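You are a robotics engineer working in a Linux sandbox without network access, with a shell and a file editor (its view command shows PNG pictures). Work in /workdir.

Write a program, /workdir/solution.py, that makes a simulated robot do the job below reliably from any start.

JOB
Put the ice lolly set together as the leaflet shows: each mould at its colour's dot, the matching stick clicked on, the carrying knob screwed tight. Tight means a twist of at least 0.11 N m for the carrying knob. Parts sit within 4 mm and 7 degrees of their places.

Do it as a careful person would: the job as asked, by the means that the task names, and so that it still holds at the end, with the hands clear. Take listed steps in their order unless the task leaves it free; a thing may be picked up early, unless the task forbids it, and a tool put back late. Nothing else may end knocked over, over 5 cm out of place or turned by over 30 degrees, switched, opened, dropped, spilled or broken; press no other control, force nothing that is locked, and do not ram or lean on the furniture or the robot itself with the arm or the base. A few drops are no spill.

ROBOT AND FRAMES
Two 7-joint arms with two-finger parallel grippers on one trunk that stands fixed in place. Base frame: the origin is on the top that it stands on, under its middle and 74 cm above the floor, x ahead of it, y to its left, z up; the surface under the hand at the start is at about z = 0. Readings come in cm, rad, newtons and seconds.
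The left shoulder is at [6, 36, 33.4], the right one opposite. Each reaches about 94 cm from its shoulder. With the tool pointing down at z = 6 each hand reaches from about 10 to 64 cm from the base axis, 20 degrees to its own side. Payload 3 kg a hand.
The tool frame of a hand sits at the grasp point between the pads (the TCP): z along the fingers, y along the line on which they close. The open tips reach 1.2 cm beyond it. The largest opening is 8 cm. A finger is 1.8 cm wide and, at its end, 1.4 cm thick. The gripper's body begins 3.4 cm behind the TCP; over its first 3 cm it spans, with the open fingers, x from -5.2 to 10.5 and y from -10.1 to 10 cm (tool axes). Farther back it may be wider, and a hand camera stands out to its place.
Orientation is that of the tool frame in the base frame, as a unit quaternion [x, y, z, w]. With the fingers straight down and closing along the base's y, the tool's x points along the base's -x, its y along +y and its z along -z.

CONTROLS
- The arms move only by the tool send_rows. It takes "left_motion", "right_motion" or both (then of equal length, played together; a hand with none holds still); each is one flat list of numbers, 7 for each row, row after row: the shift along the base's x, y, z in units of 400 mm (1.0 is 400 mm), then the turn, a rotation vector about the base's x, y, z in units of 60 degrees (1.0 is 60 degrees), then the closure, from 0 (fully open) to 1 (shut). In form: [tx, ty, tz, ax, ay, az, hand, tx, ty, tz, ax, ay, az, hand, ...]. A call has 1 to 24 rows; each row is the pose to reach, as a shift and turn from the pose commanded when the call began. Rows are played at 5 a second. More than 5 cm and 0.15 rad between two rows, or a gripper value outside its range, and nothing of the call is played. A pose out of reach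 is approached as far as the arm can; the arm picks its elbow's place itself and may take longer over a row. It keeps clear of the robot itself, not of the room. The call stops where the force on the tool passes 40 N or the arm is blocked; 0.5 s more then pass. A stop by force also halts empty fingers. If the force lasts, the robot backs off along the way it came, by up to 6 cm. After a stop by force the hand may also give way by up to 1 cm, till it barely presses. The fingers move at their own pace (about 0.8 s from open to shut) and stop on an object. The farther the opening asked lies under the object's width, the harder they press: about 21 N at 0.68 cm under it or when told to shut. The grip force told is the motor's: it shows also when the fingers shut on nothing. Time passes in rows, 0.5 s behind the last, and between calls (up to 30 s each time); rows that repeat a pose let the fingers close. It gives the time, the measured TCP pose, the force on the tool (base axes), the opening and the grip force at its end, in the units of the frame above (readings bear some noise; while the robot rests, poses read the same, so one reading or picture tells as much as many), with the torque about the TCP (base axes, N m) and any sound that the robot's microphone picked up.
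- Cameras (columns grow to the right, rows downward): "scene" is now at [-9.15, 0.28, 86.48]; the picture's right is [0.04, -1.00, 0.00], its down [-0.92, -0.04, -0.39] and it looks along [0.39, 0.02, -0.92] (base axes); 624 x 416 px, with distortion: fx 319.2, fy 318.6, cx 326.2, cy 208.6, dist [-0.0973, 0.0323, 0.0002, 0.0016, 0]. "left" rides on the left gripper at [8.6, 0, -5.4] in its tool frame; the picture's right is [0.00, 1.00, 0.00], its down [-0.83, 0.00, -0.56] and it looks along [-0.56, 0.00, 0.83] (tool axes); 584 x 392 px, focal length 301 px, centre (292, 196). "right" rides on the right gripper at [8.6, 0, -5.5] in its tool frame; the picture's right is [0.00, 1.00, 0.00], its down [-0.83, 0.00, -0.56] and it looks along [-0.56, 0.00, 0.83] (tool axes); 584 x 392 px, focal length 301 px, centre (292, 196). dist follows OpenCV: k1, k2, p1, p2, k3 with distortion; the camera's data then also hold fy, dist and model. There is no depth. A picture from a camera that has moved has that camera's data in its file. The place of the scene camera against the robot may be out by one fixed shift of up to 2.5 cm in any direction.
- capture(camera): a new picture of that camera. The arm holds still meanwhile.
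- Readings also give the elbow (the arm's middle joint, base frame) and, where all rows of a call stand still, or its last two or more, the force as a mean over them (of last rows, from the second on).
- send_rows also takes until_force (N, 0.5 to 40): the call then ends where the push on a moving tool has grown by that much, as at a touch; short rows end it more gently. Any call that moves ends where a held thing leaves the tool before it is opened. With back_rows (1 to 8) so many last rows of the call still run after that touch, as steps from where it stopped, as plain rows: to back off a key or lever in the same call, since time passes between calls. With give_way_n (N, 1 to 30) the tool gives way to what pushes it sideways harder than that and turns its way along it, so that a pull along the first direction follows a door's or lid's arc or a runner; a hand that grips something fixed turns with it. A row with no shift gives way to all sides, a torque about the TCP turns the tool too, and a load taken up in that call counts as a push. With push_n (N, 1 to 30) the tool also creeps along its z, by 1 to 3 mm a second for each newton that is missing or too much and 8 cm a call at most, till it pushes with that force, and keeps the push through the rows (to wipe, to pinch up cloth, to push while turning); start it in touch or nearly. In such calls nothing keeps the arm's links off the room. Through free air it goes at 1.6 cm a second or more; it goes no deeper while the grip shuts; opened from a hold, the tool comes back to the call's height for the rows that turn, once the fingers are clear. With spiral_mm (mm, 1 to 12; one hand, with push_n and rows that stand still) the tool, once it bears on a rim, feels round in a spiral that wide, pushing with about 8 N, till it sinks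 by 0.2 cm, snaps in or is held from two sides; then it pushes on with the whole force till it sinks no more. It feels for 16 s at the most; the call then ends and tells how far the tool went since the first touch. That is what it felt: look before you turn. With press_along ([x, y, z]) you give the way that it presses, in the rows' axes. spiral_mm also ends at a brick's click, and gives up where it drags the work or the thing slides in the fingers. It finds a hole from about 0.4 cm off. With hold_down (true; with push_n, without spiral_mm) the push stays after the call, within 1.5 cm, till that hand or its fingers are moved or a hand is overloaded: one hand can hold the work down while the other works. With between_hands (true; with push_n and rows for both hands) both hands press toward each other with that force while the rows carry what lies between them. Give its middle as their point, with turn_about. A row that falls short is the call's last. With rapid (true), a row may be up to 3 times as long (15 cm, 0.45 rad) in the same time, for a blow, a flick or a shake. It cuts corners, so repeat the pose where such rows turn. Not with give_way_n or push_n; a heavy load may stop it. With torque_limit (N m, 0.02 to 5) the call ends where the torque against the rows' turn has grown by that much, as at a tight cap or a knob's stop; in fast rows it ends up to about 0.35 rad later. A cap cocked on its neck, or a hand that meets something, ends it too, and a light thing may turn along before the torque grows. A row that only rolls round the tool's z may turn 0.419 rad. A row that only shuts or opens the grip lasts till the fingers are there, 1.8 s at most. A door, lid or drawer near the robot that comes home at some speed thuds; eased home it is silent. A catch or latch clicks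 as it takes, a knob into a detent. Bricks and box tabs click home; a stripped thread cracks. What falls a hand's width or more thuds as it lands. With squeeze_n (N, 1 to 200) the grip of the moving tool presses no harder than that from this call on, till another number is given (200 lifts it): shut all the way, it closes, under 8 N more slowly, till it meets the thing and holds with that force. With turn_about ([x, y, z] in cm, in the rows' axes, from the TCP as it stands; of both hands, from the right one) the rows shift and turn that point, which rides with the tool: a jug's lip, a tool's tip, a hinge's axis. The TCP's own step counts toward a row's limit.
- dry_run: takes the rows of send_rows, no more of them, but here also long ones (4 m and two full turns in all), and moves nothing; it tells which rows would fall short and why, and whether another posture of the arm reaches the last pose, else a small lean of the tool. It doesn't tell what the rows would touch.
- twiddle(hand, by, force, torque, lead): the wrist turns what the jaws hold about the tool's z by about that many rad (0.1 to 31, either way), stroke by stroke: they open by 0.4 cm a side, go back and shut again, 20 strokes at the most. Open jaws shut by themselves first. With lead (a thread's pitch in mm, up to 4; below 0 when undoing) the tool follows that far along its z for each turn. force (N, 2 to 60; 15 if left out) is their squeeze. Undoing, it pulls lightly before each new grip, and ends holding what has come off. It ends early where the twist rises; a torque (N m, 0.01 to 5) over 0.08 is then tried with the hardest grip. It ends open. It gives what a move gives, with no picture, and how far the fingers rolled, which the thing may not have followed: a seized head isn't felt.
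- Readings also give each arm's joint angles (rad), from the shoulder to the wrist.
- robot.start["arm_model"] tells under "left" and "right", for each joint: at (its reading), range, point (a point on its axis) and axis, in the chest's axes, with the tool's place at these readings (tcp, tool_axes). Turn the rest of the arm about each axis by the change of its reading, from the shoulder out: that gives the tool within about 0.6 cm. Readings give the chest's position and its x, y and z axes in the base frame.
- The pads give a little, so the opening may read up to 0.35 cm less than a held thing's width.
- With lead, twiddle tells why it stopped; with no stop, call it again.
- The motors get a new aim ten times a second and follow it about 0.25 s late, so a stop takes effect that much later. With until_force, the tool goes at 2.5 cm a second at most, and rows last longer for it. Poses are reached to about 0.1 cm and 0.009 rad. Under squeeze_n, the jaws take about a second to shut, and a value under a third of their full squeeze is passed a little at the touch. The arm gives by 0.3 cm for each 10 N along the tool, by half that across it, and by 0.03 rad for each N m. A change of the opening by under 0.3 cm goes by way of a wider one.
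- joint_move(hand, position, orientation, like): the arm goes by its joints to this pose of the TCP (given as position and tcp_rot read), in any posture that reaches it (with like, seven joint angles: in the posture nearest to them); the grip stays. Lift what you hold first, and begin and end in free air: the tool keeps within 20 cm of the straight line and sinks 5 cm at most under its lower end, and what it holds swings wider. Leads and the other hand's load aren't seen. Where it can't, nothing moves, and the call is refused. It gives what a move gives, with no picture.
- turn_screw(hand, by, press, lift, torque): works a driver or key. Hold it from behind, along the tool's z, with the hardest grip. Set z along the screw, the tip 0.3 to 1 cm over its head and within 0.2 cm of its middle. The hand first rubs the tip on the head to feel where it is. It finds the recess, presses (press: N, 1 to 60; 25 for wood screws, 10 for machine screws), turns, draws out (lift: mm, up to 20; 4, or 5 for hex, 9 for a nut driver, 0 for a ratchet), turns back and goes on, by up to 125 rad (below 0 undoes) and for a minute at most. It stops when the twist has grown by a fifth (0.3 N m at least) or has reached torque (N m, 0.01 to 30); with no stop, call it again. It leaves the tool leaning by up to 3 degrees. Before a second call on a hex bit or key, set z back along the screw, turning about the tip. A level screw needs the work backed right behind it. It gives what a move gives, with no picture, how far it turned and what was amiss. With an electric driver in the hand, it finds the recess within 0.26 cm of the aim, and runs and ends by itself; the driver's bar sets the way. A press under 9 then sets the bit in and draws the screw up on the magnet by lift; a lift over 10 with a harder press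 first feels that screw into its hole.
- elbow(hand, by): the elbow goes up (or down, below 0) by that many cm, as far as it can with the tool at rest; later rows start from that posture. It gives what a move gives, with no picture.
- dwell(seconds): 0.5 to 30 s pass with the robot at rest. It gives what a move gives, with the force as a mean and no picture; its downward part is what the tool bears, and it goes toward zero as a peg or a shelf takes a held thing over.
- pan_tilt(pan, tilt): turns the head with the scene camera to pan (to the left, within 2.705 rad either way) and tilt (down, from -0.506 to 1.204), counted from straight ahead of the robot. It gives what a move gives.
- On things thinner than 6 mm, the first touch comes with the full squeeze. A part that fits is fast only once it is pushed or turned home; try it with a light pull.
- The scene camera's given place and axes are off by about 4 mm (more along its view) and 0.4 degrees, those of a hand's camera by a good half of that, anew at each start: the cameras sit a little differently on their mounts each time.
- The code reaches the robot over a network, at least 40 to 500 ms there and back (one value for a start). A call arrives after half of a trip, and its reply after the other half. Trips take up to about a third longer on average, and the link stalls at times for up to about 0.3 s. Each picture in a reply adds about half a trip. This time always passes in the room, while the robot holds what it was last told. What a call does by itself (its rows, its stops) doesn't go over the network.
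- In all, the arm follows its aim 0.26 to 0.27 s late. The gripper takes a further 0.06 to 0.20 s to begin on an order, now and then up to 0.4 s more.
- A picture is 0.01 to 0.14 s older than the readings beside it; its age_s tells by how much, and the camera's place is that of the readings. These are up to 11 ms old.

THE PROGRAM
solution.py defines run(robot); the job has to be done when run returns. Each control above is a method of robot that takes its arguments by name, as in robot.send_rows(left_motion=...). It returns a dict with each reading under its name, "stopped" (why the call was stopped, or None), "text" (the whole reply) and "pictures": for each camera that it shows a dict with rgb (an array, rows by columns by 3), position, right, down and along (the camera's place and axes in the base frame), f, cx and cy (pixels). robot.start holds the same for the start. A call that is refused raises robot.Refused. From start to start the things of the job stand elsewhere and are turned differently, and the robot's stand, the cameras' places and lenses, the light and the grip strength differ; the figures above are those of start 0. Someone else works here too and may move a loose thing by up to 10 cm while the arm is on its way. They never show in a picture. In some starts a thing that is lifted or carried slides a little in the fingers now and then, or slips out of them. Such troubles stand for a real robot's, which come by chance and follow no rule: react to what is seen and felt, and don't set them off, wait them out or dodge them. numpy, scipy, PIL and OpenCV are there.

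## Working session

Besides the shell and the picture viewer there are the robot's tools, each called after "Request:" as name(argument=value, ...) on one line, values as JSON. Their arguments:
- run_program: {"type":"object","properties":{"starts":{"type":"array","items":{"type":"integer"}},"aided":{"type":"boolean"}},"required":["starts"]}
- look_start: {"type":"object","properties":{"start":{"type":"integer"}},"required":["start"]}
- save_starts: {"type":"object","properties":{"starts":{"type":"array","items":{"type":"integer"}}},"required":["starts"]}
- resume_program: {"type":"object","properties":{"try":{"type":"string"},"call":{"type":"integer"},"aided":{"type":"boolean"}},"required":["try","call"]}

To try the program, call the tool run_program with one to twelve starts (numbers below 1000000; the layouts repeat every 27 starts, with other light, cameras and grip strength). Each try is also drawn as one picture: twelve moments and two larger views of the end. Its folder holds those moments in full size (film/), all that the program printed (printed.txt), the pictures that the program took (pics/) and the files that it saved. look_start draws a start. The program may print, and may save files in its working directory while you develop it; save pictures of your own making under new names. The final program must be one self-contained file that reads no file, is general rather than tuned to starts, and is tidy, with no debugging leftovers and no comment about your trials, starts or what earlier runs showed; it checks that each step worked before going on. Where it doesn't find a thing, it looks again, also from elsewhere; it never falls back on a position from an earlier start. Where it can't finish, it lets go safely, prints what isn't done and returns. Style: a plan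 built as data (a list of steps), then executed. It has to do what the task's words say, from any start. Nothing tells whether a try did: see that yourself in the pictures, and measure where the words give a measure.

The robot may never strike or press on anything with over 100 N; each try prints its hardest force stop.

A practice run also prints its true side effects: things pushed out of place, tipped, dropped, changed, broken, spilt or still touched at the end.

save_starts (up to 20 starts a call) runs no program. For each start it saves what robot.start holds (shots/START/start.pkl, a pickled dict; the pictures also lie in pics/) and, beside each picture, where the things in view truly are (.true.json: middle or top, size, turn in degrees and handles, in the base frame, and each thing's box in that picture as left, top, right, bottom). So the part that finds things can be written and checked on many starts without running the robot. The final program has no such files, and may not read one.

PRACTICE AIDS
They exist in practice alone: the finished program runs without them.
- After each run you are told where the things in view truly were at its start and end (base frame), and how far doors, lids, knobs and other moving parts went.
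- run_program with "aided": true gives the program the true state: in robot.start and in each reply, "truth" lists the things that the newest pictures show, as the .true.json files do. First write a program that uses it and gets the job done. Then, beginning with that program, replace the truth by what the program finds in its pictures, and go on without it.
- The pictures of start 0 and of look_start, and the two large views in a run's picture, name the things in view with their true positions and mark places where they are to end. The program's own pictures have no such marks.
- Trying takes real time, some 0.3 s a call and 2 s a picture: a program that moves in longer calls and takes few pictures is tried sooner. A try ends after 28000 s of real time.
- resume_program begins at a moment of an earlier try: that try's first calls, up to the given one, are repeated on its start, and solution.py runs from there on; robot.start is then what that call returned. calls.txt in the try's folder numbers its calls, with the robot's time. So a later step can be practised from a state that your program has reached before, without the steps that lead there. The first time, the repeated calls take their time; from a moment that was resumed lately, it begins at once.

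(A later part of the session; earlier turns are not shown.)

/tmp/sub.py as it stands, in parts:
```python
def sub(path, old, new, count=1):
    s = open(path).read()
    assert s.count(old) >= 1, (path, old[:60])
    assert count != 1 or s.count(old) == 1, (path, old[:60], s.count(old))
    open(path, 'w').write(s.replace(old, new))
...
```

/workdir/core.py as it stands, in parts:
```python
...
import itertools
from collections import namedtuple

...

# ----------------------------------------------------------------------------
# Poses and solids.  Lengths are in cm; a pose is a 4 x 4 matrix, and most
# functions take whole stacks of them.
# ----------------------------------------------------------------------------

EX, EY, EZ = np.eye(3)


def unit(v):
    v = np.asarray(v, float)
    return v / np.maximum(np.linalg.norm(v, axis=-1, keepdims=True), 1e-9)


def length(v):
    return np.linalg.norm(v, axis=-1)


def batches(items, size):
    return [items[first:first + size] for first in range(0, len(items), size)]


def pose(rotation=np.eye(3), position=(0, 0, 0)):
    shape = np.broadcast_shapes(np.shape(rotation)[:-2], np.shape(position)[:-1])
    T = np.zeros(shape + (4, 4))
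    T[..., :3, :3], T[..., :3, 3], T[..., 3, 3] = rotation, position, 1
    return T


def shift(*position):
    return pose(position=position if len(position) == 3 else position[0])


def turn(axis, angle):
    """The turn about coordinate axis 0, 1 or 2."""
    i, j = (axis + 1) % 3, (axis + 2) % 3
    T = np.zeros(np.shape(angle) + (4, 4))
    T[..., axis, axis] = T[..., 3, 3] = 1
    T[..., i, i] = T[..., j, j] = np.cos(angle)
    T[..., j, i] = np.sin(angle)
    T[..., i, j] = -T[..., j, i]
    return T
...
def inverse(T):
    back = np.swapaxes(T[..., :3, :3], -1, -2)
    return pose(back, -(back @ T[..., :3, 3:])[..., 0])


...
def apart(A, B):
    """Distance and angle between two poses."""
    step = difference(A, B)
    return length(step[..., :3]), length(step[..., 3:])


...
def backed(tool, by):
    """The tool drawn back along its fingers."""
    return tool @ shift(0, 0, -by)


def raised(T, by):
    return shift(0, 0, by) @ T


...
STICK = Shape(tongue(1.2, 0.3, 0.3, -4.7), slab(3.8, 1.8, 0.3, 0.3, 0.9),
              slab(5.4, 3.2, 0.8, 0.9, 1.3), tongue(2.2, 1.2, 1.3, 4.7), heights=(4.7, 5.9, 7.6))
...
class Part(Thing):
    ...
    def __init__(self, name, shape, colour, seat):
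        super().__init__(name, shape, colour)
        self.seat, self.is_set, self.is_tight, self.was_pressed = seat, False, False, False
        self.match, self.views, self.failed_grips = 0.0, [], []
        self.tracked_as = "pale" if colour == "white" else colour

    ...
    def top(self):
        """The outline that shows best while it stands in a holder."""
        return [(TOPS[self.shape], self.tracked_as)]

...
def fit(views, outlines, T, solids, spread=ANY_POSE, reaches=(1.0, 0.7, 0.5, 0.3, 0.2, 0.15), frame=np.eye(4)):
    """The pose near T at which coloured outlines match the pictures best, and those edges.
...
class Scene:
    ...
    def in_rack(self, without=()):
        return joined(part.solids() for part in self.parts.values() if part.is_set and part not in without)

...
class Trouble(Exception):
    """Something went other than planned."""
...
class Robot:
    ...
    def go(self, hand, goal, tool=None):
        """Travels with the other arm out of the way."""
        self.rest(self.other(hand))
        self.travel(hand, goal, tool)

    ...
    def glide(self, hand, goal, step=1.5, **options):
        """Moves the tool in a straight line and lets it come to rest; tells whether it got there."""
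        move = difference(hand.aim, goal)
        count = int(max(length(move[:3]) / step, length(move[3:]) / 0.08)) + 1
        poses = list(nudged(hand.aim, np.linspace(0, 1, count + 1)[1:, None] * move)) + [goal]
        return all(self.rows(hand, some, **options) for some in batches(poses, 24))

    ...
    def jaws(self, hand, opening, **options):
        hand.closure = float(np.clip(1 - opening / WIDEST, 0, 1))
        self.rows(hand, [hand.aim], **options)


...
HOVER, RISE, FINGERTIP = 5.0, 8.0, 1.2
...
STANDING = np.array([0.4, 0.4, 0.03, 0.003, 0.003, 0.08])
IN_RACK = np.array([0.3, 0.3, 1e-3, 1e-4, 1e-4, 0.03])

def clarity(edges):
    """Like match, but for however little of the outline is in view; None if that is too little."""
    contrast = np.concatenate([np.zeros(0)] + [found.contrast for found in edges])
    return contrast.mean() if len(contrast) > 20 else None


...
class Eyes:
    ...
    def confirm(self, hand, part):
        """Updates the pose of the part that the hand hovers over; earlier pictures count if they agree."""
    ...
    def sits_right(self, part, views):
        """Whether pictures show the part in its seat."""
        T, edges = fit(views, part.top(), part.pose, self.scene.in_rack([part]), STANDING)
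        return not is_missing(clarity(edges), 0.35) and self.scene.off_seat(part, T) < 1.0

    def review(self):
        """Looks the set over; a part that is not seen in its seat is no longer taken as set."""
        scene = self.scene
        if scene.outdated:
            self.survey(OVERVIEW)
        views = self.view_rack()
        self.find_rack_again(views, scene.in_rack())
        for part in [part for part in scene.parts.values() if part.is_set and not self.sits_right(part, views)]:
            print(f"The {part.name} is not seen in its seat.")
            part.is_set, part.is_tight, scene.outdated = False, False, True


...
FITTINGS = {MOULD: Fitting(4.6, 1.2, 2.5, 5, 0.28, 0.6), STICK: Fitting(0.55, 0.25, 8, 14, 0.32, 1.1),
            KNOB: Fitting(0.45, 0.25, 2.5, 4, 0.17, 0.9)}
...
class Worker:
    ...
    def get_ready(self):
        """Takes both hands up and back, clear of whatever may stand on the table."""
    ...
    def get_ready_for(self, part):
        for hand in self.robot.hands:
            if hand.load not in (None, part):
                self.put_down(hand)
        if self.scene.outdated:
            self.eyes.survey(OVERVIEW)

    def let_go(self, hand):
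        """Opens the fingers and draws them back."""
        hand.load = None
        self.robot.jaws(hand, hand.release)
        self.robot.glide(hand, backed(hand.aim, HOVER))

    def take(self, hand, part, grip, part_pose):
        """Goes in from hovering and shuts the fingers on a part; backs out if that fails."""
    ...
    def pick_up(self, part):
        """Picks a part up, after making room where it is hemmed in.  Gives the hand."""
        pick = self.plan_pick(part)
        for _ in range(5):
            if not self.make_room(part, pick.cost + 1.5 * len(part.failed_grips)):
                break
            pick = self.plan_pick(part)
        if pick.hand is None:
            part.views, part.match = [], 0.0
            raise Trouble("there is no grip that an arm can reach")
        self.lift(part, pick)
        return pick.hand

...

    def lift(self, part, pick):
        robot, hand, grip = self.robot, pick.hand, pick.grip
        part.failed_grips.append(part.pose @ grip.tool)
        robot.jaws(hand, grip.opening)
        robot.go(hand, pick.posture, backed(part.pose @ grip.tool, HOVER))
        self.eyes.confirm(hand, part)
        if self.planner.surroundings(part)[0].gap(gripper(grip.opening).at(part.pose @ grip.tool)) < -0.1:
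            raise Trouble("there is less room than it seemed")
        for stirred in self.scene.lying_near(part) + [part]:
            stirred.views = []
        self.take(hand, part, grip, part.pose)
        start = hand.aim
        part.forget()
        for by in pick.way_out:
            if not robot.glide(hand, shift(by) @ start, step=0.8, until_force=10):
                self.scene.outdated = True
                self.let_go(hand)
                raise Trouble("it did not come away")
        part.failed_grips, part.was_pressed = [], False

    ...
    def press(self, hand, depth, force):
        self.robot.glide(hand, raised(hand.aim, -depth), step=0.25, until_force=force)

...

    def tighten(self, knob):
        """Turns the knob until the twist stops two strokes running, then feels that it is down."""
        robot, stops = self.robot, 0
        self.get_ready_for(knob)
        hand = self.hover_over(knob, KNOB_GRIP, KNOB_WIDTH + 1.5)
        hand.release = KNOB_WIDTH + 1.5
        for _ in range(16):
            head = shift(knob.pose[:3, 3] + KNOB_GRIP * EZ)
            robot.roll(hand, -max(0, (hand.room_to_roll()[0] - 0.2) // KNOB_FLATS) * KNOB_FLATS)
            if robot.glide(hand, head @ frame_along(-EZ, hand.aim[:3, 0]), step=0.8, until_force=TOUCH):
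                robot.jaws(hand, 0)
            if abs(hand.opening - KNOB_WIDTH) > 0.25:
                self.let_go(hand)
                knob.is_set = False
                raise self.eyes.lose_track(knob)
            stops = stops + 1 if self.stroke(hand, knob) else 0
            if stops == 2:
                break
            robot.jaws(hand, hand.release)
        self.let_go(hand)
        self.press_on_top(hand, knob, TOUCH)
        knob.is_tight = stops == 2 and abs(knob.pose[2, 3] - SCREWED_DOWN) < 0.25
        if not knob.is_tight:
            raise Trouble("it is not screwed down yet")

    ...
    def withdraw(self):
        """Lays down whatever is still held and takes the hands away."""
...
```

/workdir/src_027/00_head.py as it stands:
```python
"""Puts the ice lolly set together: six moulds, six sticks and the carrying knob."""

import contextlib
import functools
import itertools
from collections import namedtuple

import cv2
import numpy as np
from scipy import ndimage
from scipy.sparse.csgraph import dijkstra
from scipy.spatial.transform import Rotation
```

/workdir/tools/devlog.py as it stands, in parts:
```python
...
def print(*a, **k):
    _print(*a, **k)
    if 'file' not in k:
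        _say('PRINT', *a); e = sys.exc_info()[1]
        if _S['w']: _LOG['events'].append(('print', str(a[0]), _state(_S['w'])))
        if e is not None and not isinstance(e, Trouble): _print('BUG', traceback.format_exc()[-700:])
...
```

```bash
cd /workdir && cat > /tmp/e5.py <<'EOF'
from sub import sub, between
sub('src/40_things.py','''        self.seat, self.is_set, self.is_tight, self.was_pressed = seat, False, False, False
        self.match, self.views, self.failed_grips = 0.0, [], []
''','''        self.seat, self.is_set, self.is_straight, self.is_tight = seat, False, True, False
        self.match, self.views, self.failed_grips, self.was_pressed = 0.0, [], [], False
''')
sub('src/70_looking.py','''IN_RACK = np''','''LEANING = np.array([0.4, 0.4, 0.1, 0.15, 0.15, 0.08])
IN_RACK = np''')
sub('src/70_looking.py','''    def review(self):
''','''    def check_lean(self, stick, views):
        """Notes the pose of a stick that leans, as it does with a mould that has tipped in its slot."""
        T, edges = fit(views, stick.top(), stick.pose, self.scene.in_rack([stick]), LEANING)
        stick.is_straight = (clarity(edges) or 0) < 0.45 or T[2, 2] > np.cos(np.radians(5))
        if not stick.is_straight:
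            stick.pose = T

    def review(self):
''')
sub('src/70_looking.py','''        for part in [part for part in scene.parts.values() if part.is_set and not self.sits_right(part, views)]:
            print(f"The {part.name} is not seen in its seat.")
            part.is_set, part.is_tight, scene.outdated = False, False, True''','''        for part in scene.parts.values():
            if part.is_set and part.shape is STICK:
                self.check_lean(part, views)
            if part.is_set and part.is_straight and not self.sits_right(part, views):
                print(f"The {part.name} is not seen in its seat.")
                part.is_set, part.is_tight, scene.outdated = False, False, True''')
sub('src/80_handling.py','''        if pick.hand is None:
            part.views, part.match = [], 0.0
            raise Trouble("there is no grip that an arm can reach")
        self.lift(part, pick)''','''        if pick.hand is None:
            part.views, part.match = [], 0.0
        self.lift(part, pick)''')
sub('src/80_handling.py','''    def lift(self, part, pick):
        robot, hand, grip = self.robot, pick.hand, pick.grip
        part.failed_grips.append(part.pose @ grip.tool)
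        robot.jaws(hand, grip.opening)
        robot.go(hand, pick.posture, backed(part.pose @ grip.tool, HOVER))
        self.eyes.confirm(hand, part)
''','''    def approach(self, part, pick):
        if pick.hand is None:
            raise Trouble("there is no grip that an arm can reach")
        part.failed_grips.append(part.pose @ pick.grip.tool)
        self.robot.jaws(pick.hand, pick.grip.opening)
        self.robot.go(pick.hand, pick.posture, backed(part.pose @ pick.grip.tool, HOVER))

    def lift(self, part, pick):
        robot, hand, grip = self.robot, pick.hand, pick.grip
        self.approach(part, pick)
        self.eyes.confirm(hand, part)
''')
sub('src/80_handling.py','''    def tighten(self, knob):
''','''    def straighten(self, stick):
        """Takes a stick that leans, moves it upright with its mould and pushes both home."""
        self.get_ready_for(stick)
        pick = self.planner.pick(stick)
        self.approach(stick, pick)
        self.take(pick.hand, stick, pick.grip, stick.pose)
        seats = self.scene.rack.pose @ stick.seat @ turn(2, np.array([0, np.pi]))
        stick.pose, stick.is_straight = seats[apart(seats, stick.pose)[1].argmin()], True
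        self.robot.glide(pick.hand, raised(stick.pose @ inverse(pick.hand.held), 0.3), step=0.3, until_force=10)
        self.press(pick.hand, 1.2, FITTINGS[STICK].push)
        self.let_go(pick.hand)

    def tighten(self, knob):
''')
open('src/90_plan.py','w').write('''# ----------------------------------------------------------------------------
# The job.
# ----------------------------------------------------------------------------

# A step works on a thing till that thing has the state named; first the parts in needs have to be set.
# Stages 2 to 6 are the pictures of the leaflet; stage 7 has work only where something has to be put right.
Step = namedtuple("Step", "stage text action thing state needs")

ROWS = {colour: row for row, colours in enumerate((("yellow", "orange", "red"), ("purple", "blue", "green")))
        for colour in colours}
PLAN = [
    *[Step(2 + row, f"set the {colour} mould at its dot", Worker.set_in, f"{colour} mould", "is_set", ())
      for colour, row in ROWS.items()],
    *[Step(4 + row, f"click the {colour} stick on", Worker.set_in, f"{colour} stick", "is_set", (f"{colour} mould",))
      for colour, row in ROWS.items()],
    Step(6, "start the carrying knob on its stud", Worker.set_in, "knob", "is_set", ()),
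    Step(6, "screw the carrying knob tight", Worker.tighten, "knob", "is_tight", ("knob",)),
    *[Step(7, f"straighten the {colour} stick", Worker.straighten, f"{colour} stick", "is_straight", (f"{colour} stick",))
      for colour in ROWS],
    Step(7, "slide the drying stand back to its place", Worker.slide_back, "stand", "is_home", ()),
]
TRIES_AT_A_TIME, TRIES_IN_ALL, ROUNDS = 4, 24, 3


def in_turn(plan):
    """The steps stage by stage; after each stage, all the steps so far get another turn."""
    for stage, steps in itertools.groupby(plan, lambda step: step.stage):
        yield from steps
        yield from (step for step in plan if step.stage <= stage)


def is_done(step, things):
    return getattr(things[step.thing], step.state)


def attempt(text, worker, action, *arguments):
    """Tells whether an action ran through.  What goes wrong is reported; a surprise calls for a new look round."""
    try:
        action(*arguments)
    except Exception as trouble:
        worker.scene.outdated |= not isinstance(trouble, Trouble)
        print(f"Trying to {text}: {trouble}.")
        return False
    return True


def carry_out(step, worker, tries):
    """Tries a step until it has been seen to work."""
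    things = worker.scene.things
    for _ in range(min(TRIES_AT_A_TIME, TRIES_IN_ALL - tries[step])):
        if not is_done(step, things) and all(things[name].is_set for name in step.needs):
            tries[step] += 1
            attempt(step.text, worker, step.action, worker, things[step.thing])


def run(robot):
    worker, tries = Worker(robot), Counter()
    attempt("get ready", worker, worker.get_ready)
    for _ in range(ROUNDS):
        for step in in_turn(PLAN):
            carry_out(step, worker, tries)
        attempt("free the hands", worker, worker.withdraw)
        checked = any(attempt("look the set over", worker, worker.eyes.review) for _ in range(TRIES_AT_A_TIME))
        undone = [step.text for step in PLAN if not is_done(step, worker.scene.things)]
        undone += [] if checked else ["look the set over"]
        if not undone:
            break
    attempt("take the hands away", worker, worker.withdraw)
    print("Not done: " + "; ".join(undone) + "." if undone else "The lolly set is put together.")
''')
sub('src/00_head.py','from collections import namedtuple','from collections import Counter, namedtuple')
EOF
./py /tmp/e5.py; cat > tools/x_lean.py <<'EOF'
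def _run(link):
    w = Worker(link); w.get_ready(); tries = Counter(); rb = w.robot; sc = w.scene
    names = ['orange mould', 'red mould', 'blue mould', 'orange stick', 'red stick', 'blue stick']
    for s in PLAN:
        if s.thing in names and s.state == 'is_set': carry_out(s, w, tries)
    def tilts(tag):
        link.capture(camera='left'); print(tag, {n: (t['tilt'], t['centre']) for n, t in _S['truth'].items() if n.replace(' lolly', '') in names[3:]})
    for name, axis, a in (('orange stick', 0, 0.24), ('red stick', 1, -0.2)):
        p = sc.parts[name]; pick = w.planner.pick(p); w.approach(p, pick); h = pick.hand; w.take(h, p, pick.grip, p.pose)
        pivot = p.pose @ shift(0, 0, -2.6); M = pivot @ turn(axis, a) @ inverse(pivot)
        rb.glide(h, raised(h.aim, 0.4)); rb.glide(h, raised(M @ raised(h.aim, -0.4), 0.4), step=0.3); w.press(h, 1, 4); w.let_go(h)
        p.pose = M @ p.pose
    carry_out(PLAN[12], w, tries); carry_out(PLAN[13], w, tries)
    for n in names[3:]: sc.parts[n].pose = sc.rack.pose @ sc.parts[n].seat
    for k in range(3):
        w.withdraw(); attempt('review', w, w.eyes.review); tilts(str([sc.parts[n].is_straight for n in names[3:]]))
        if all(p.is_straight for p in sc.parts.values()): break
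        for s in PLAN[14:]: carry_out(s, w, tries)
    w.withdraw()
EOF
./py build.py tools/devlog.py tools/x_lean.py; ./py -c "
from core import *
print([ (s.stage,s.text) for s in PLAN][10:])"
```

```text
[(5, 'click the blue stick on'), (5, 'click the green stick on'), (6, 'start the carrying knob on its stud'), (6, 'screw the carrying knob tight'), (7, 'straighten the yellow stick'), (7, 'straighten the orange stick'), (7, 'straighten the red stick'), (7, 'straighten the purple stick'), (7, 'straighten the blue stick'), (7, 'straighten the green stick'), (7, 'slide the drying stand back to its place')]
```

Request:
run_program(starts=[4,15], aided=true)

```text
start 4: the program ran to its end; ended at 892 s after 427 calls; force stops 0; side effects: none; picture: runs/031_start4/film.png
truly, at the start (base frame, cm): lolly rack middle [28.1, 6.5, 3.2], turned -103.0 degrees; red lolly mould middle [34.5, 33.5, 4.5], turned -90.0 degrees; orange lolly mould middle [42.0, 41.3, 4.5], turned -90.0 degrees; yellow lolly mould middle [34.5, 25.7, 4.5], turned -90.0 degrees; green lolly mould middle [42.0, 25.7, 4.5], turned -90.0 degrees; blue lolly mould middle [51.4, 39.6, 4.0], turned 161.0 degrees; purple lolly mould middle [42.0, 33.5, 4.5], turned -90.0 degrees; red lolly stick middle [38.2, -32.3, 5.9], turned -88.0 degrees; orange lolly stick middle [30.2, -32.6, 5.9], turned -88.0 degrees; yellow lolly stick middle [37.9, -24.5, 5.9], turned -88.0 degrees; green lolly stick middle [17.9, -10.1, 1.9], turned 77.0 degrees; blue lolly stick middle [41.5, -0.3, 3.0], turned 158.0 degrees; purple lolly stick middle [30.0, -24.8, 5.9], turned -88.0 degrees; carrying knob middle [20.6, 36.4, 5.2], turned 4.0 degrees; green t-shirt middle [61.1, 46.7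, 3.2]; lolly leaflet middle [58.4, 10.8, 13.3], turned -88.0 degrees
truly, at the end (base frame, cm): lolly rack middle [28.0, 6.7, 3.2], turned -100.0 degrees; red lolly mould middle [32.6, 13.2, 4.5], turned -99.0 degrees; orange lolly mould middle [31.4, 6.1, 4.5], turned 80.0 degrees; yellow lolly mould middle [34.5, 25.7, 4.5], turned -90.0 degrees; green lolly mould middle [42.0, 25.7, 4.5], turned -90.0 degrees; blue lolly mould middle [24.6, 7.3, 4.5], turned 80.0 degrees; purple lolly mould middle [42.0, 33.5, 4.5], turned -90.0 degrees; red lolly stick middle [32.6, 13.2, 7.6], turned -100.0 degrees; orange lolly stick middle [31.4, 6.0, 7.6], turned 80.0 degrees; yellow lolly stick middle [37.9, -24.5, 5.9], turned -88.0 degrees; green lolly stick middle [17.9, -10.1, 1.9], turned 77.0 degrees; blue lolly stick middle [24.7, 7.3, 7.6], turned 80.0 degrees; purple lolly stick middle [30.0, -24.8, 5.9], turned -88.0 degrees; carrying knob middle [28.0, 6.7, 10.3], turned 66.0 degrees; second window handle middle [77.8, 45.7, 63.7], turned to 0.0 degrees (shut 0.0, open 90.0)
truly, parts that move: second window sash turns from 0 (shut) to 80 (open) degrees: 0 at the start, 0 to 0 on the way, 0 at the end; second window handle turns from 0 (shut) to 90 (open) degrees: 0 at the start, 0 to 0 on the way, 0 at the end
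[np.False_, np.False_, np.True_] {'red lolly stick': (6, [32.5, 12.6, 7.8]), 'orange lolly stick': (13, [30.5, 5.9, 7.6]), 'blue lolly stick': (1, [24.5, 7.0, 7.6])}
Trying to straighten the orange stick: there is no grip that an arm can reach.
Trying to straighten the orange stick: there is no grip that an arm can reach.
Trying to straighten the orange stick: there is no grip that an arm can reach.
Trying to straighten the orange stick: there is no grip that an arm can reach.
The orange mould is not seen in its seat.
[np.False_, np.True_, np.True_] {'red lolly stick': (0, [32.5, 12.9, 7.6]), 'orange lolly stick': (13, [30.5, 5.9, 7.6]), 'blue lolly stick': (1, [24.5, 7.0, 7.6])}
[np.False_, np.True_, np.True_] {'red lolly stick': (0, [32.6, 13.2, 7.6]), 'orange lolly stick': (10, [31.5, 6.4, 7.9]), 'blue lolly stick': (1, [24.7, 7.3, 7.6])}
calls 427 pics 77 cpu 153

start 15: the program ran to its end; ended at 798 s after 330 calls; force stops 0; side effects: none; picture: runs/031_start15/film.png
truly, at the start (base frame, cm): lolly rack middle [24.6, 0.4, 3.2], turned -47.0 degrees; red lolly mould middle [32.8, 30.0, 4.5], turned -100.0 degrees; orange lolly mould middle [41.6, 36.3, 4.5], turned -100.0 degrees; yellow lolly mould middle [31.4, 22.4, 4.5], turned -100.0 degrees; green lolly mould middle [43.0, 7.1, 4.0], turned 26.0 degrees; blue lolly mould middle [34.3, 37.7, 4.5], turned -100.0 degrees; purple lolly mould middle [40.2, 28.7, 4.5], turned -100.0 degrees; red lolly stick middle [41.9, -38.2, 5.9], turned -94.0 degrees; orange lolly stick middle [33.9, -37.7, 5.9], turned -94.0 degrees; yellow lolly stick middle [42.3, -30.4, 5.9], turned -94.0 degrees; green lolly stick middle [34.8, -22.1, 5.9], turned -94.0 degrees; blue lolly stick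 middle [48.2, -7.9, 2.9], turned 5.0 degrees; purple lolly stick middle [34.3, -29.9, 5.9], turned -94.0 degrees; carrying knob middle [25.5, 31.4, 5.7], turned 80.0 degrees; lolly leaflet middle [61.5, 6.9, 13.3], turned -89.0 degrees; orange t-shirt middle [61.8, -40.3, 3.6]
truly, at the end (base frame, cm): lolly rack middle [24.7, 0.4, 3.2], turned -52.0 degrees; red lolly mould middle [22.9, 8.3, 4.5], turned 128.0 degrees; orange lolly mould middle [27.3, 2.4, 4.6], turned 128.0 degrees; yellow lolly mould middle [31.4, 22.4, 4.5], turned -100.0 degrees; green lolly mould middle [43.0, 7.1, 4.0], turned 26.0 degrees; blue lolly mould middle [22.1, -1.7, 4.5], turned 128.0 degrees; purple lolly mould middle [40.2, 28.7, 4.5], turned -100.0 degrees; red lolly stick middle [23.0, 8.2, 7.6], turned -53.0 degrees; orange lolly stick middle [27.5, 2.5, 7.6], turned -52.0 degrees; yellow lolly stick middle [42.3, -30.4, 5.9], turned -94.0 degrees; green lolly stick middle [34.8, -22.1, 5.9], turned -94.0 degrees; blue lolly stick middle [22.1, -1.8, 7.7], turned 128.0 degrees; purple lolly stick middle [34.3, -29.9, 5.9], turned -94.0 degrees; carrying knob middle [24.7, 0.4, 10.3], turned 116.0 degrees; second window handle middle [77.9, 40.6, 63.7], turned to 0.0 degrees (shut 0.0, open 90.0)
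truly, parts that move: second window sash turns from 0 (shut) to 80 (open) degrees: 0 at the start, 0 to 0 on the way, 0 at the end; second window handle turns from 0 (shut) to 90 (open) degrees: 0 at the start, 0 to 0 on the way, 0 at the end
[np.False_, np.True_, np.True_] {'red lolly stick': (0, [23.0, 8.3, 7.6]), 'orange lolly stick': (13, [28.0, 3.0, 7.7]), 'blue lolly stick': (0, [22.3, -1.6, 7.7])}
[np.True_, np.True_, np.True_] {'red lolly stick': (0, [23.0, 8.2, 7.6]), 'orange lolly stick': (4, [27.5, 2.5, 7.6]), 'blue lolly stick': (0, [22.1, -1.8, 7.7])}
calls 330 pics 53 cpu 94
```

```bash
cd /workdir && ls && wc -l src/* && cat src/70_looking.py
```

```text
build.py
core.py
dev.txt
pics
py
runs
shots
solution.py
src
src_021
src_022
src_025
src_027
start0
tools
view
    12 src/00_head.py
   190 src/10_geometry.py
   147 src/20_arm.py
   165 src/30_space.py
   129 src/40_things.py
   259 src/45_vision.py
   284 src/50_finding.py
   113 src/55_scene.py
   182 src/60_robot.py
   280 src/65_planning.py
   244 src/70_looking.py
   371 src/80_handling.py
    69 src/90_plan.py
  2445 total
# ----------------------------------------------------------------------------
# Looking with the hand cameras.
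# ----------------------------------------------------------------------------

# From where to where the left hand looks over its half of the table; the right does the same.
OVERVIEW = [((50, 38, 44), (48, 42, 0)), ((34, 42, 42), (24, 42, 0)),
            ((26, 14, 42), (24, 26, 0)), ((46, 6, 42), (38, 6, 0))]
FROM_ELSEWHERE = [((30, 4, 40), (10, 10, 0)), ((26, 26, 40), (46, 30, 0)), ((54, 26, 44), (64, 32, 0)),
                  ((52, 44, 40), (34, 30, 0)), ((28, 46, 42), (8, 54, 0))]
CLOSE = 22.0
FAINT = 0.3
SLID = np.array([0.4, 0.08, 0.3, 0.012, 0.012, 0.012])
PIVOTED = np.array([0.8, 0.12, 0.8, 0.02, 0.25, 0.02])
ASKEW = np.array([0.6, 0.3, 0.6, 0.15, 0.25, 0.15])
NEAR_BY = np.array([0.4, 0.4, 0.3, 0.06, 0.06, 0.08])
STANDING = np.array([0.4, 0.4, 0.03, 0.003, 0.003, 0.08])
LEANING = np.array([0.4, 0.4, 0.1, 0.15, 0.15, 0.08])
IN_RACK = np.array([0.3, 0.3, 1e-3, 1e-4, 1e-4, 0.03])


def clarity(edges):
    """Like match, but for however little of the outline is in view; None if that is too little."""
    contrast = np.concatenate([np.zeros(0)] + [found.contrast for found in edges])
    return contrast.mean() if len(contrast) > 20 else None


def is_missing(seen, least):
    """Whether a clarity shows that a thing is not there, as against hidden."""
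    return seen is not None and seen < least


class Eyes:
    def __init__(self, robot):
        self.robot, self.scene = robot, robot.scene

    def look(self, hands, eyes, target, eye_costs):
        """A picture of the target from one of the eyes, or None if no hand gets there."""
        cameras = frame_along(target - eyes, EY)[:, None] @ turn(2, np.arange(12) * np.pi / 6)
        cameras[..., :3, 3] = eyes[:, None]
        tools = cameras.reshape(-1, 4, 4) @ inverse(CAMERA_MOUNT)
        options = []
        for hand in hands:
            space = self.robot.space(hand, hand.carried())
            fitting = np.flatnonzero(space.solids.gap(space.carried.at(tools)) > TRAVEL_MARGIN)
            q, index = hand.arm.postures(tools[fitting], margin=0.15)
            cost = hand.arm.awkwardness(q) + 0.2 * length(q - hand.q) + eye_costs[fitting[index] // 12]
            q, cost = q[hand.unbarred(q)], cost[hand.unbarred(q)]
            best = space.cheapest(q, cost)
            if best is not None:
                options.append((cost[best], hand, q[best]))
        for _, hand, q in sorted(options, key=lambda option: option[0]):
            with contextlib.suppress(NoWay):
                self.robot.go(hand, q)
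                return self.robot.picture(hand)
        return None

    def look_from(self, hand, eye, target):
        asides = np.concatenate([[0 * EX, 4 * EZ], ring(4, 0, 4), ring(6, 7, 4)])
        view = self.look([hand], eye + asides, np.array(target, float), 0.08 * length(asides))
        return [view] if view else []

    def look_closely(self, part):
        """A picture of a part from near by, from a side that it has not been seen from yet."""
        points, middle = apply(part.pose, probes(part.shape)[0]), part.pose[:3, 3]
        directions, solids = sphere_points(130)[:39], self.scene.solids([part]) + self.scene.feet
        costs = 1 - directions[:, 2] + [4 * solids.hides(middle + CLOSE * way, points).mean() for way in directions]
        for view in self.close_views(part):
            costs += 2 * ramp(directions @ unit(view.eye() - middle), 0.65, 1)
        return self.look(self.robot.hands, middle + CLOSE * directions, middle, costs)

    @staticmethod
    def close_views(part):
        return [view for view in part.views if length(view.eye() - part.pose[:3, 3]) < CLOSE + 4]

    def sweep(self, outlooks):
        views = []
        for hand in self.robot.hands:
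            side = np.array([1, np.sign(hand.arm.shoulder[1]), 1])
            own = [view for eye, target in outlooks for view in self.look_from(hand, side * eye, side * target)]
            if own:
                hand.lens.balance(own)
            views += own
        return views

    def view_rack(self):
        """Pictures of the rack from both of its long sides, with both hands."""
        views = []
        for hand, ahead in zip(self.robot.hands, (1, -1)):
            middle = apply(self.scene.rack.pose, [RACK_TOP * EZ])[0]
            for eye in apply(self.scene.rack.pose, [(5 * ahead, 12, 30), (-5 * ahead, -12, 30)]):
                views += self.look_from(hand, eye, middle)
        return views

    def survey(self, outlooks):
        """Finds everything anew, and learns how the cameras sit on their mounts."""
        scene, lenses = self.scene, [hand.lens for hand in self.robot.hands]
        for hand in self.robot.hands:
            self.robot.rest(hand)
        scene.unseen, scene.outdated = UNSEEN, True
        views = self.sweep(outlooks)
        rack = find_rack(views)
        if rack is None:
            views += self.sweep(FROM_ELSEWHERE)
            rack = find_rack(views)
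        if rack is None:
            raise Trouble("the rack is not to be seen")
        wanted = [part for part in scene.parts.values() if not part.is_set and not self.robot.holder(part)]
        for part in wanted:
            part.forget()
        scene.move_rack(rack)
        scene.move_rack(calibrate(views, lenses, scene.rack.pose, scene.in_rack()))
        scene.find_furniture(views)
        scene.find_parts(views, wanted)
        scene.find_block(views)
        scene.move_rack(calibrate(views + self.view_rack(), lenses, scene.rack.pose, scene.in_rack()))
        scene.outdated = False

    def lose_track(self, thing):
        self.scene.outdated = True
        return Trouble(f"the {thing.name} is not where it was")

    def locate(self, part):
        """Makes sure of a part's pose; one that lies about is looked at from near by."""
        if part.pose is None:
            self.survey(OVERVIEW + FROM_ELSEWHERE)
        if part.pose is None:
            raise Trouble(f"the {part.name} is not to be seen")
        for _ in range(4):
            if part.match > GOOD_MATCH and (part.pose[2, 2] > 0.99 or len(self.close_views(part)) > 1):
                return
            view = self.look_closely(part)
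            if view is None:
                return
            part.views = part.views + [view]
            if len(part.views) > 1:
                part.pose, part.match = fit_part(part.views, part, part.pose, self.scene.solids([part]))
                if part.match < GOOD_MATCH:
                    self.scene.find_near(part.views, part, part.pose[:3, 3], upright=False)
                if is_missing(self.refit(part, view, NEAR_BY / 4)[1], FAINT):
                    raise self.lose_track(part)

    def locate_neighbours(self, part):
        """The close pictures of a part also show how the parts beside it lie."""
        for other in self.scene.lying_near(part):
            if other.match < GOOD_MATCH and len(self.close_views(part)) > 1:
                self.scene.find_near(part.views, other, other.pose[:3, 3], upright=False)

    def refit(self, part, view, spread=NEAR_BY):
        """A part's pose in one new picture, and how clearly it is there."""
        solids = self.scene.solids([part])
        if stands(part.shape, part.pose):
            T, edges = fit([view], part.top(), stood_up(part.shape, part.pose), solids, np.minimum(spread, STANDING))
        else:
            T, edges = fit([view], part.outlines(), part.pose, solids, spread)
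        return T, clarity(edges)

    def confirm(self, hand, part):
        """Updates the pose of the part that the hand hovers over; earlier pictures count if they agree."""
        view = self.robot.picture(hand)
        T, seen = self.refit(part, view)
        if seen is None:
            return
        least = FAINT if part.shape is KNOB else 0.4 if part.lies() else 0.7
        if seen < least or unlike(part.shape, T, part.pose) > 2:
            raise self.lose_track(part)
        if part.lies():
            agreed, edges = fit(self.close_views(part) + [view], part.outlines(), part.pose, self.scene.solids([part]))
            if (clarity([found for found in edges if found.view is view]) or 0) > seen - 0.1:
                T = agreed
        part.pose = T

    def inspect(self, hand, views, may_pivot=True):
        """Measures how the load lies in the fingers; the first view is the hand's own.

        Gives how clearly it is there, or None if too little of it would be in view.
        """
        tool, solids = views[0].given @ inverse(CAMERA_MOUNT), self.scene.furniture()

        def attempt(guess, spread, doubt):
            T, edges = fit(views, hand.load.outlines(), tool @ guess @ hand.held, solids, spread, frame=tool)
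            return match(edges) - doubt, inverse(tool) @ T, clarity(edges)

        best = attempt(np.eye(4), SLID, 0)
        guesses = [(np.eye(4), PIVOTED, 0.04), (np.eye(4), ASKEW, 0.08)]
        guesses += [(turn(1, pitch) @ shift(x, 0, z), PIVOTED, 0.04 + 0.1 * abs(pitch))
                    for pitch, x, z in itertools.product((0, -0.3, 0.3, -0.6, 0.6), (-0.5, 0.5), (0, 1))]
        guesses += [(turn(axis, angle), ASKEW, 0.1) for axis in (0, 2) for angle in (-0.3, 0.3)]
        for k, guess in enumerate(guesses if may_pivot and best[2] is not None else []):
            if k > 1 and (best[2] or 0) > 0.75:
                break
            best = max(best, attempt(*guess), key=lambda one: one[0])
        if (best[2] or 0) > (0.45 if may_pivot else 0.6):
            hand.held = best[1]
        return best[2]

    def find_rack_again(self, views, hiding):
        """Updates the rack's pose from its dots."""
        rack, edges = fit(views, [(DOTS[colour], colour) for colour in COLOURS], self.scene.rack.pose, hiding,
                          IN_RACK, (0.8, 0.4, 0.2, 0.15))
        if is_missing(clarity(edges), 0.4):
            raise self.lose_track(self.scene.rack)
        self.scene.move_rack(rack)

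    def find_seat(self, hand, view, seat):
        """Where the load has to go, from a picture taken above its seat."""
        scene, part = self.scene, hand.load
        load = part.shape.boxes.at(hand.tool @ hand.held)
        if part.shape is not STICK:
            self.find_rack_again([view], scene.in_rack() + load)
            return scene.rack.pose @ seat
        with contextlib.suppress(Trouble):
            self.find_rack_again([view], scene.in_rack() + load)
        mould = scene.parts[f"{part.colour} mould"]
        mould.pose, edges = fit([view], [(MOUTH, part.colour)], scene.rack.pose @ mould.seat,
                                scene.in_rack([mould]) + load, IN_RACK * [1, 1, 1, 1, 1, 2], (0.6, 0.4, 0.2, 0.15))
        if is_missing(clarity(edges), 0.4):
            raise self.lose_track(mould)
        return mould.pose @ inverse(mould.seat) @ seat

    def sits_right(self, part, views):
        """Whether pictures show the part in its seat."""
        T, edges = fit(views, part.top(), part.pose, self.scene.in_rack([part]), STANDING)
        return not is_missing(clarity(edges), 0.35) and self.scene.off_seat(part, T) < 1.0

    def check_lean(self, stick, views):
        """Notes the pose of a stick that leans, as it does with a mould that has tipped in its slot."""
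        T, edges = fit(views, stick.top(), stick.pose, self.scene.in_rack([stick]), LEANING)
        stick.is_straight = (clarity(edges) or 0) < 0.45 or T[2, 2] > np.cos(np.radians(5))
        if not stick.is_straight:
            stick.pose = T

    def review(self):
        """Looks the set over; a part that is not seen in its seat is no longer taken as set."""
        scene = self.scene
        if scene.outdated:
            self.survey(OVERVIEW)
        views = self.view_rack()
        self.find_rack_again(views, scene.in_rack())
        for part in scene.parts.values():
            if part.is_set and part.shape is STICK:
                self.check_lean(part, views)
            if part.is_set and part.is_straight and not self.sits_right(part, views):
                print(f"The {part.name} is not seen in its seat.")
                part.is_set, part.is_tight, scene.outdated = False, False, True
```

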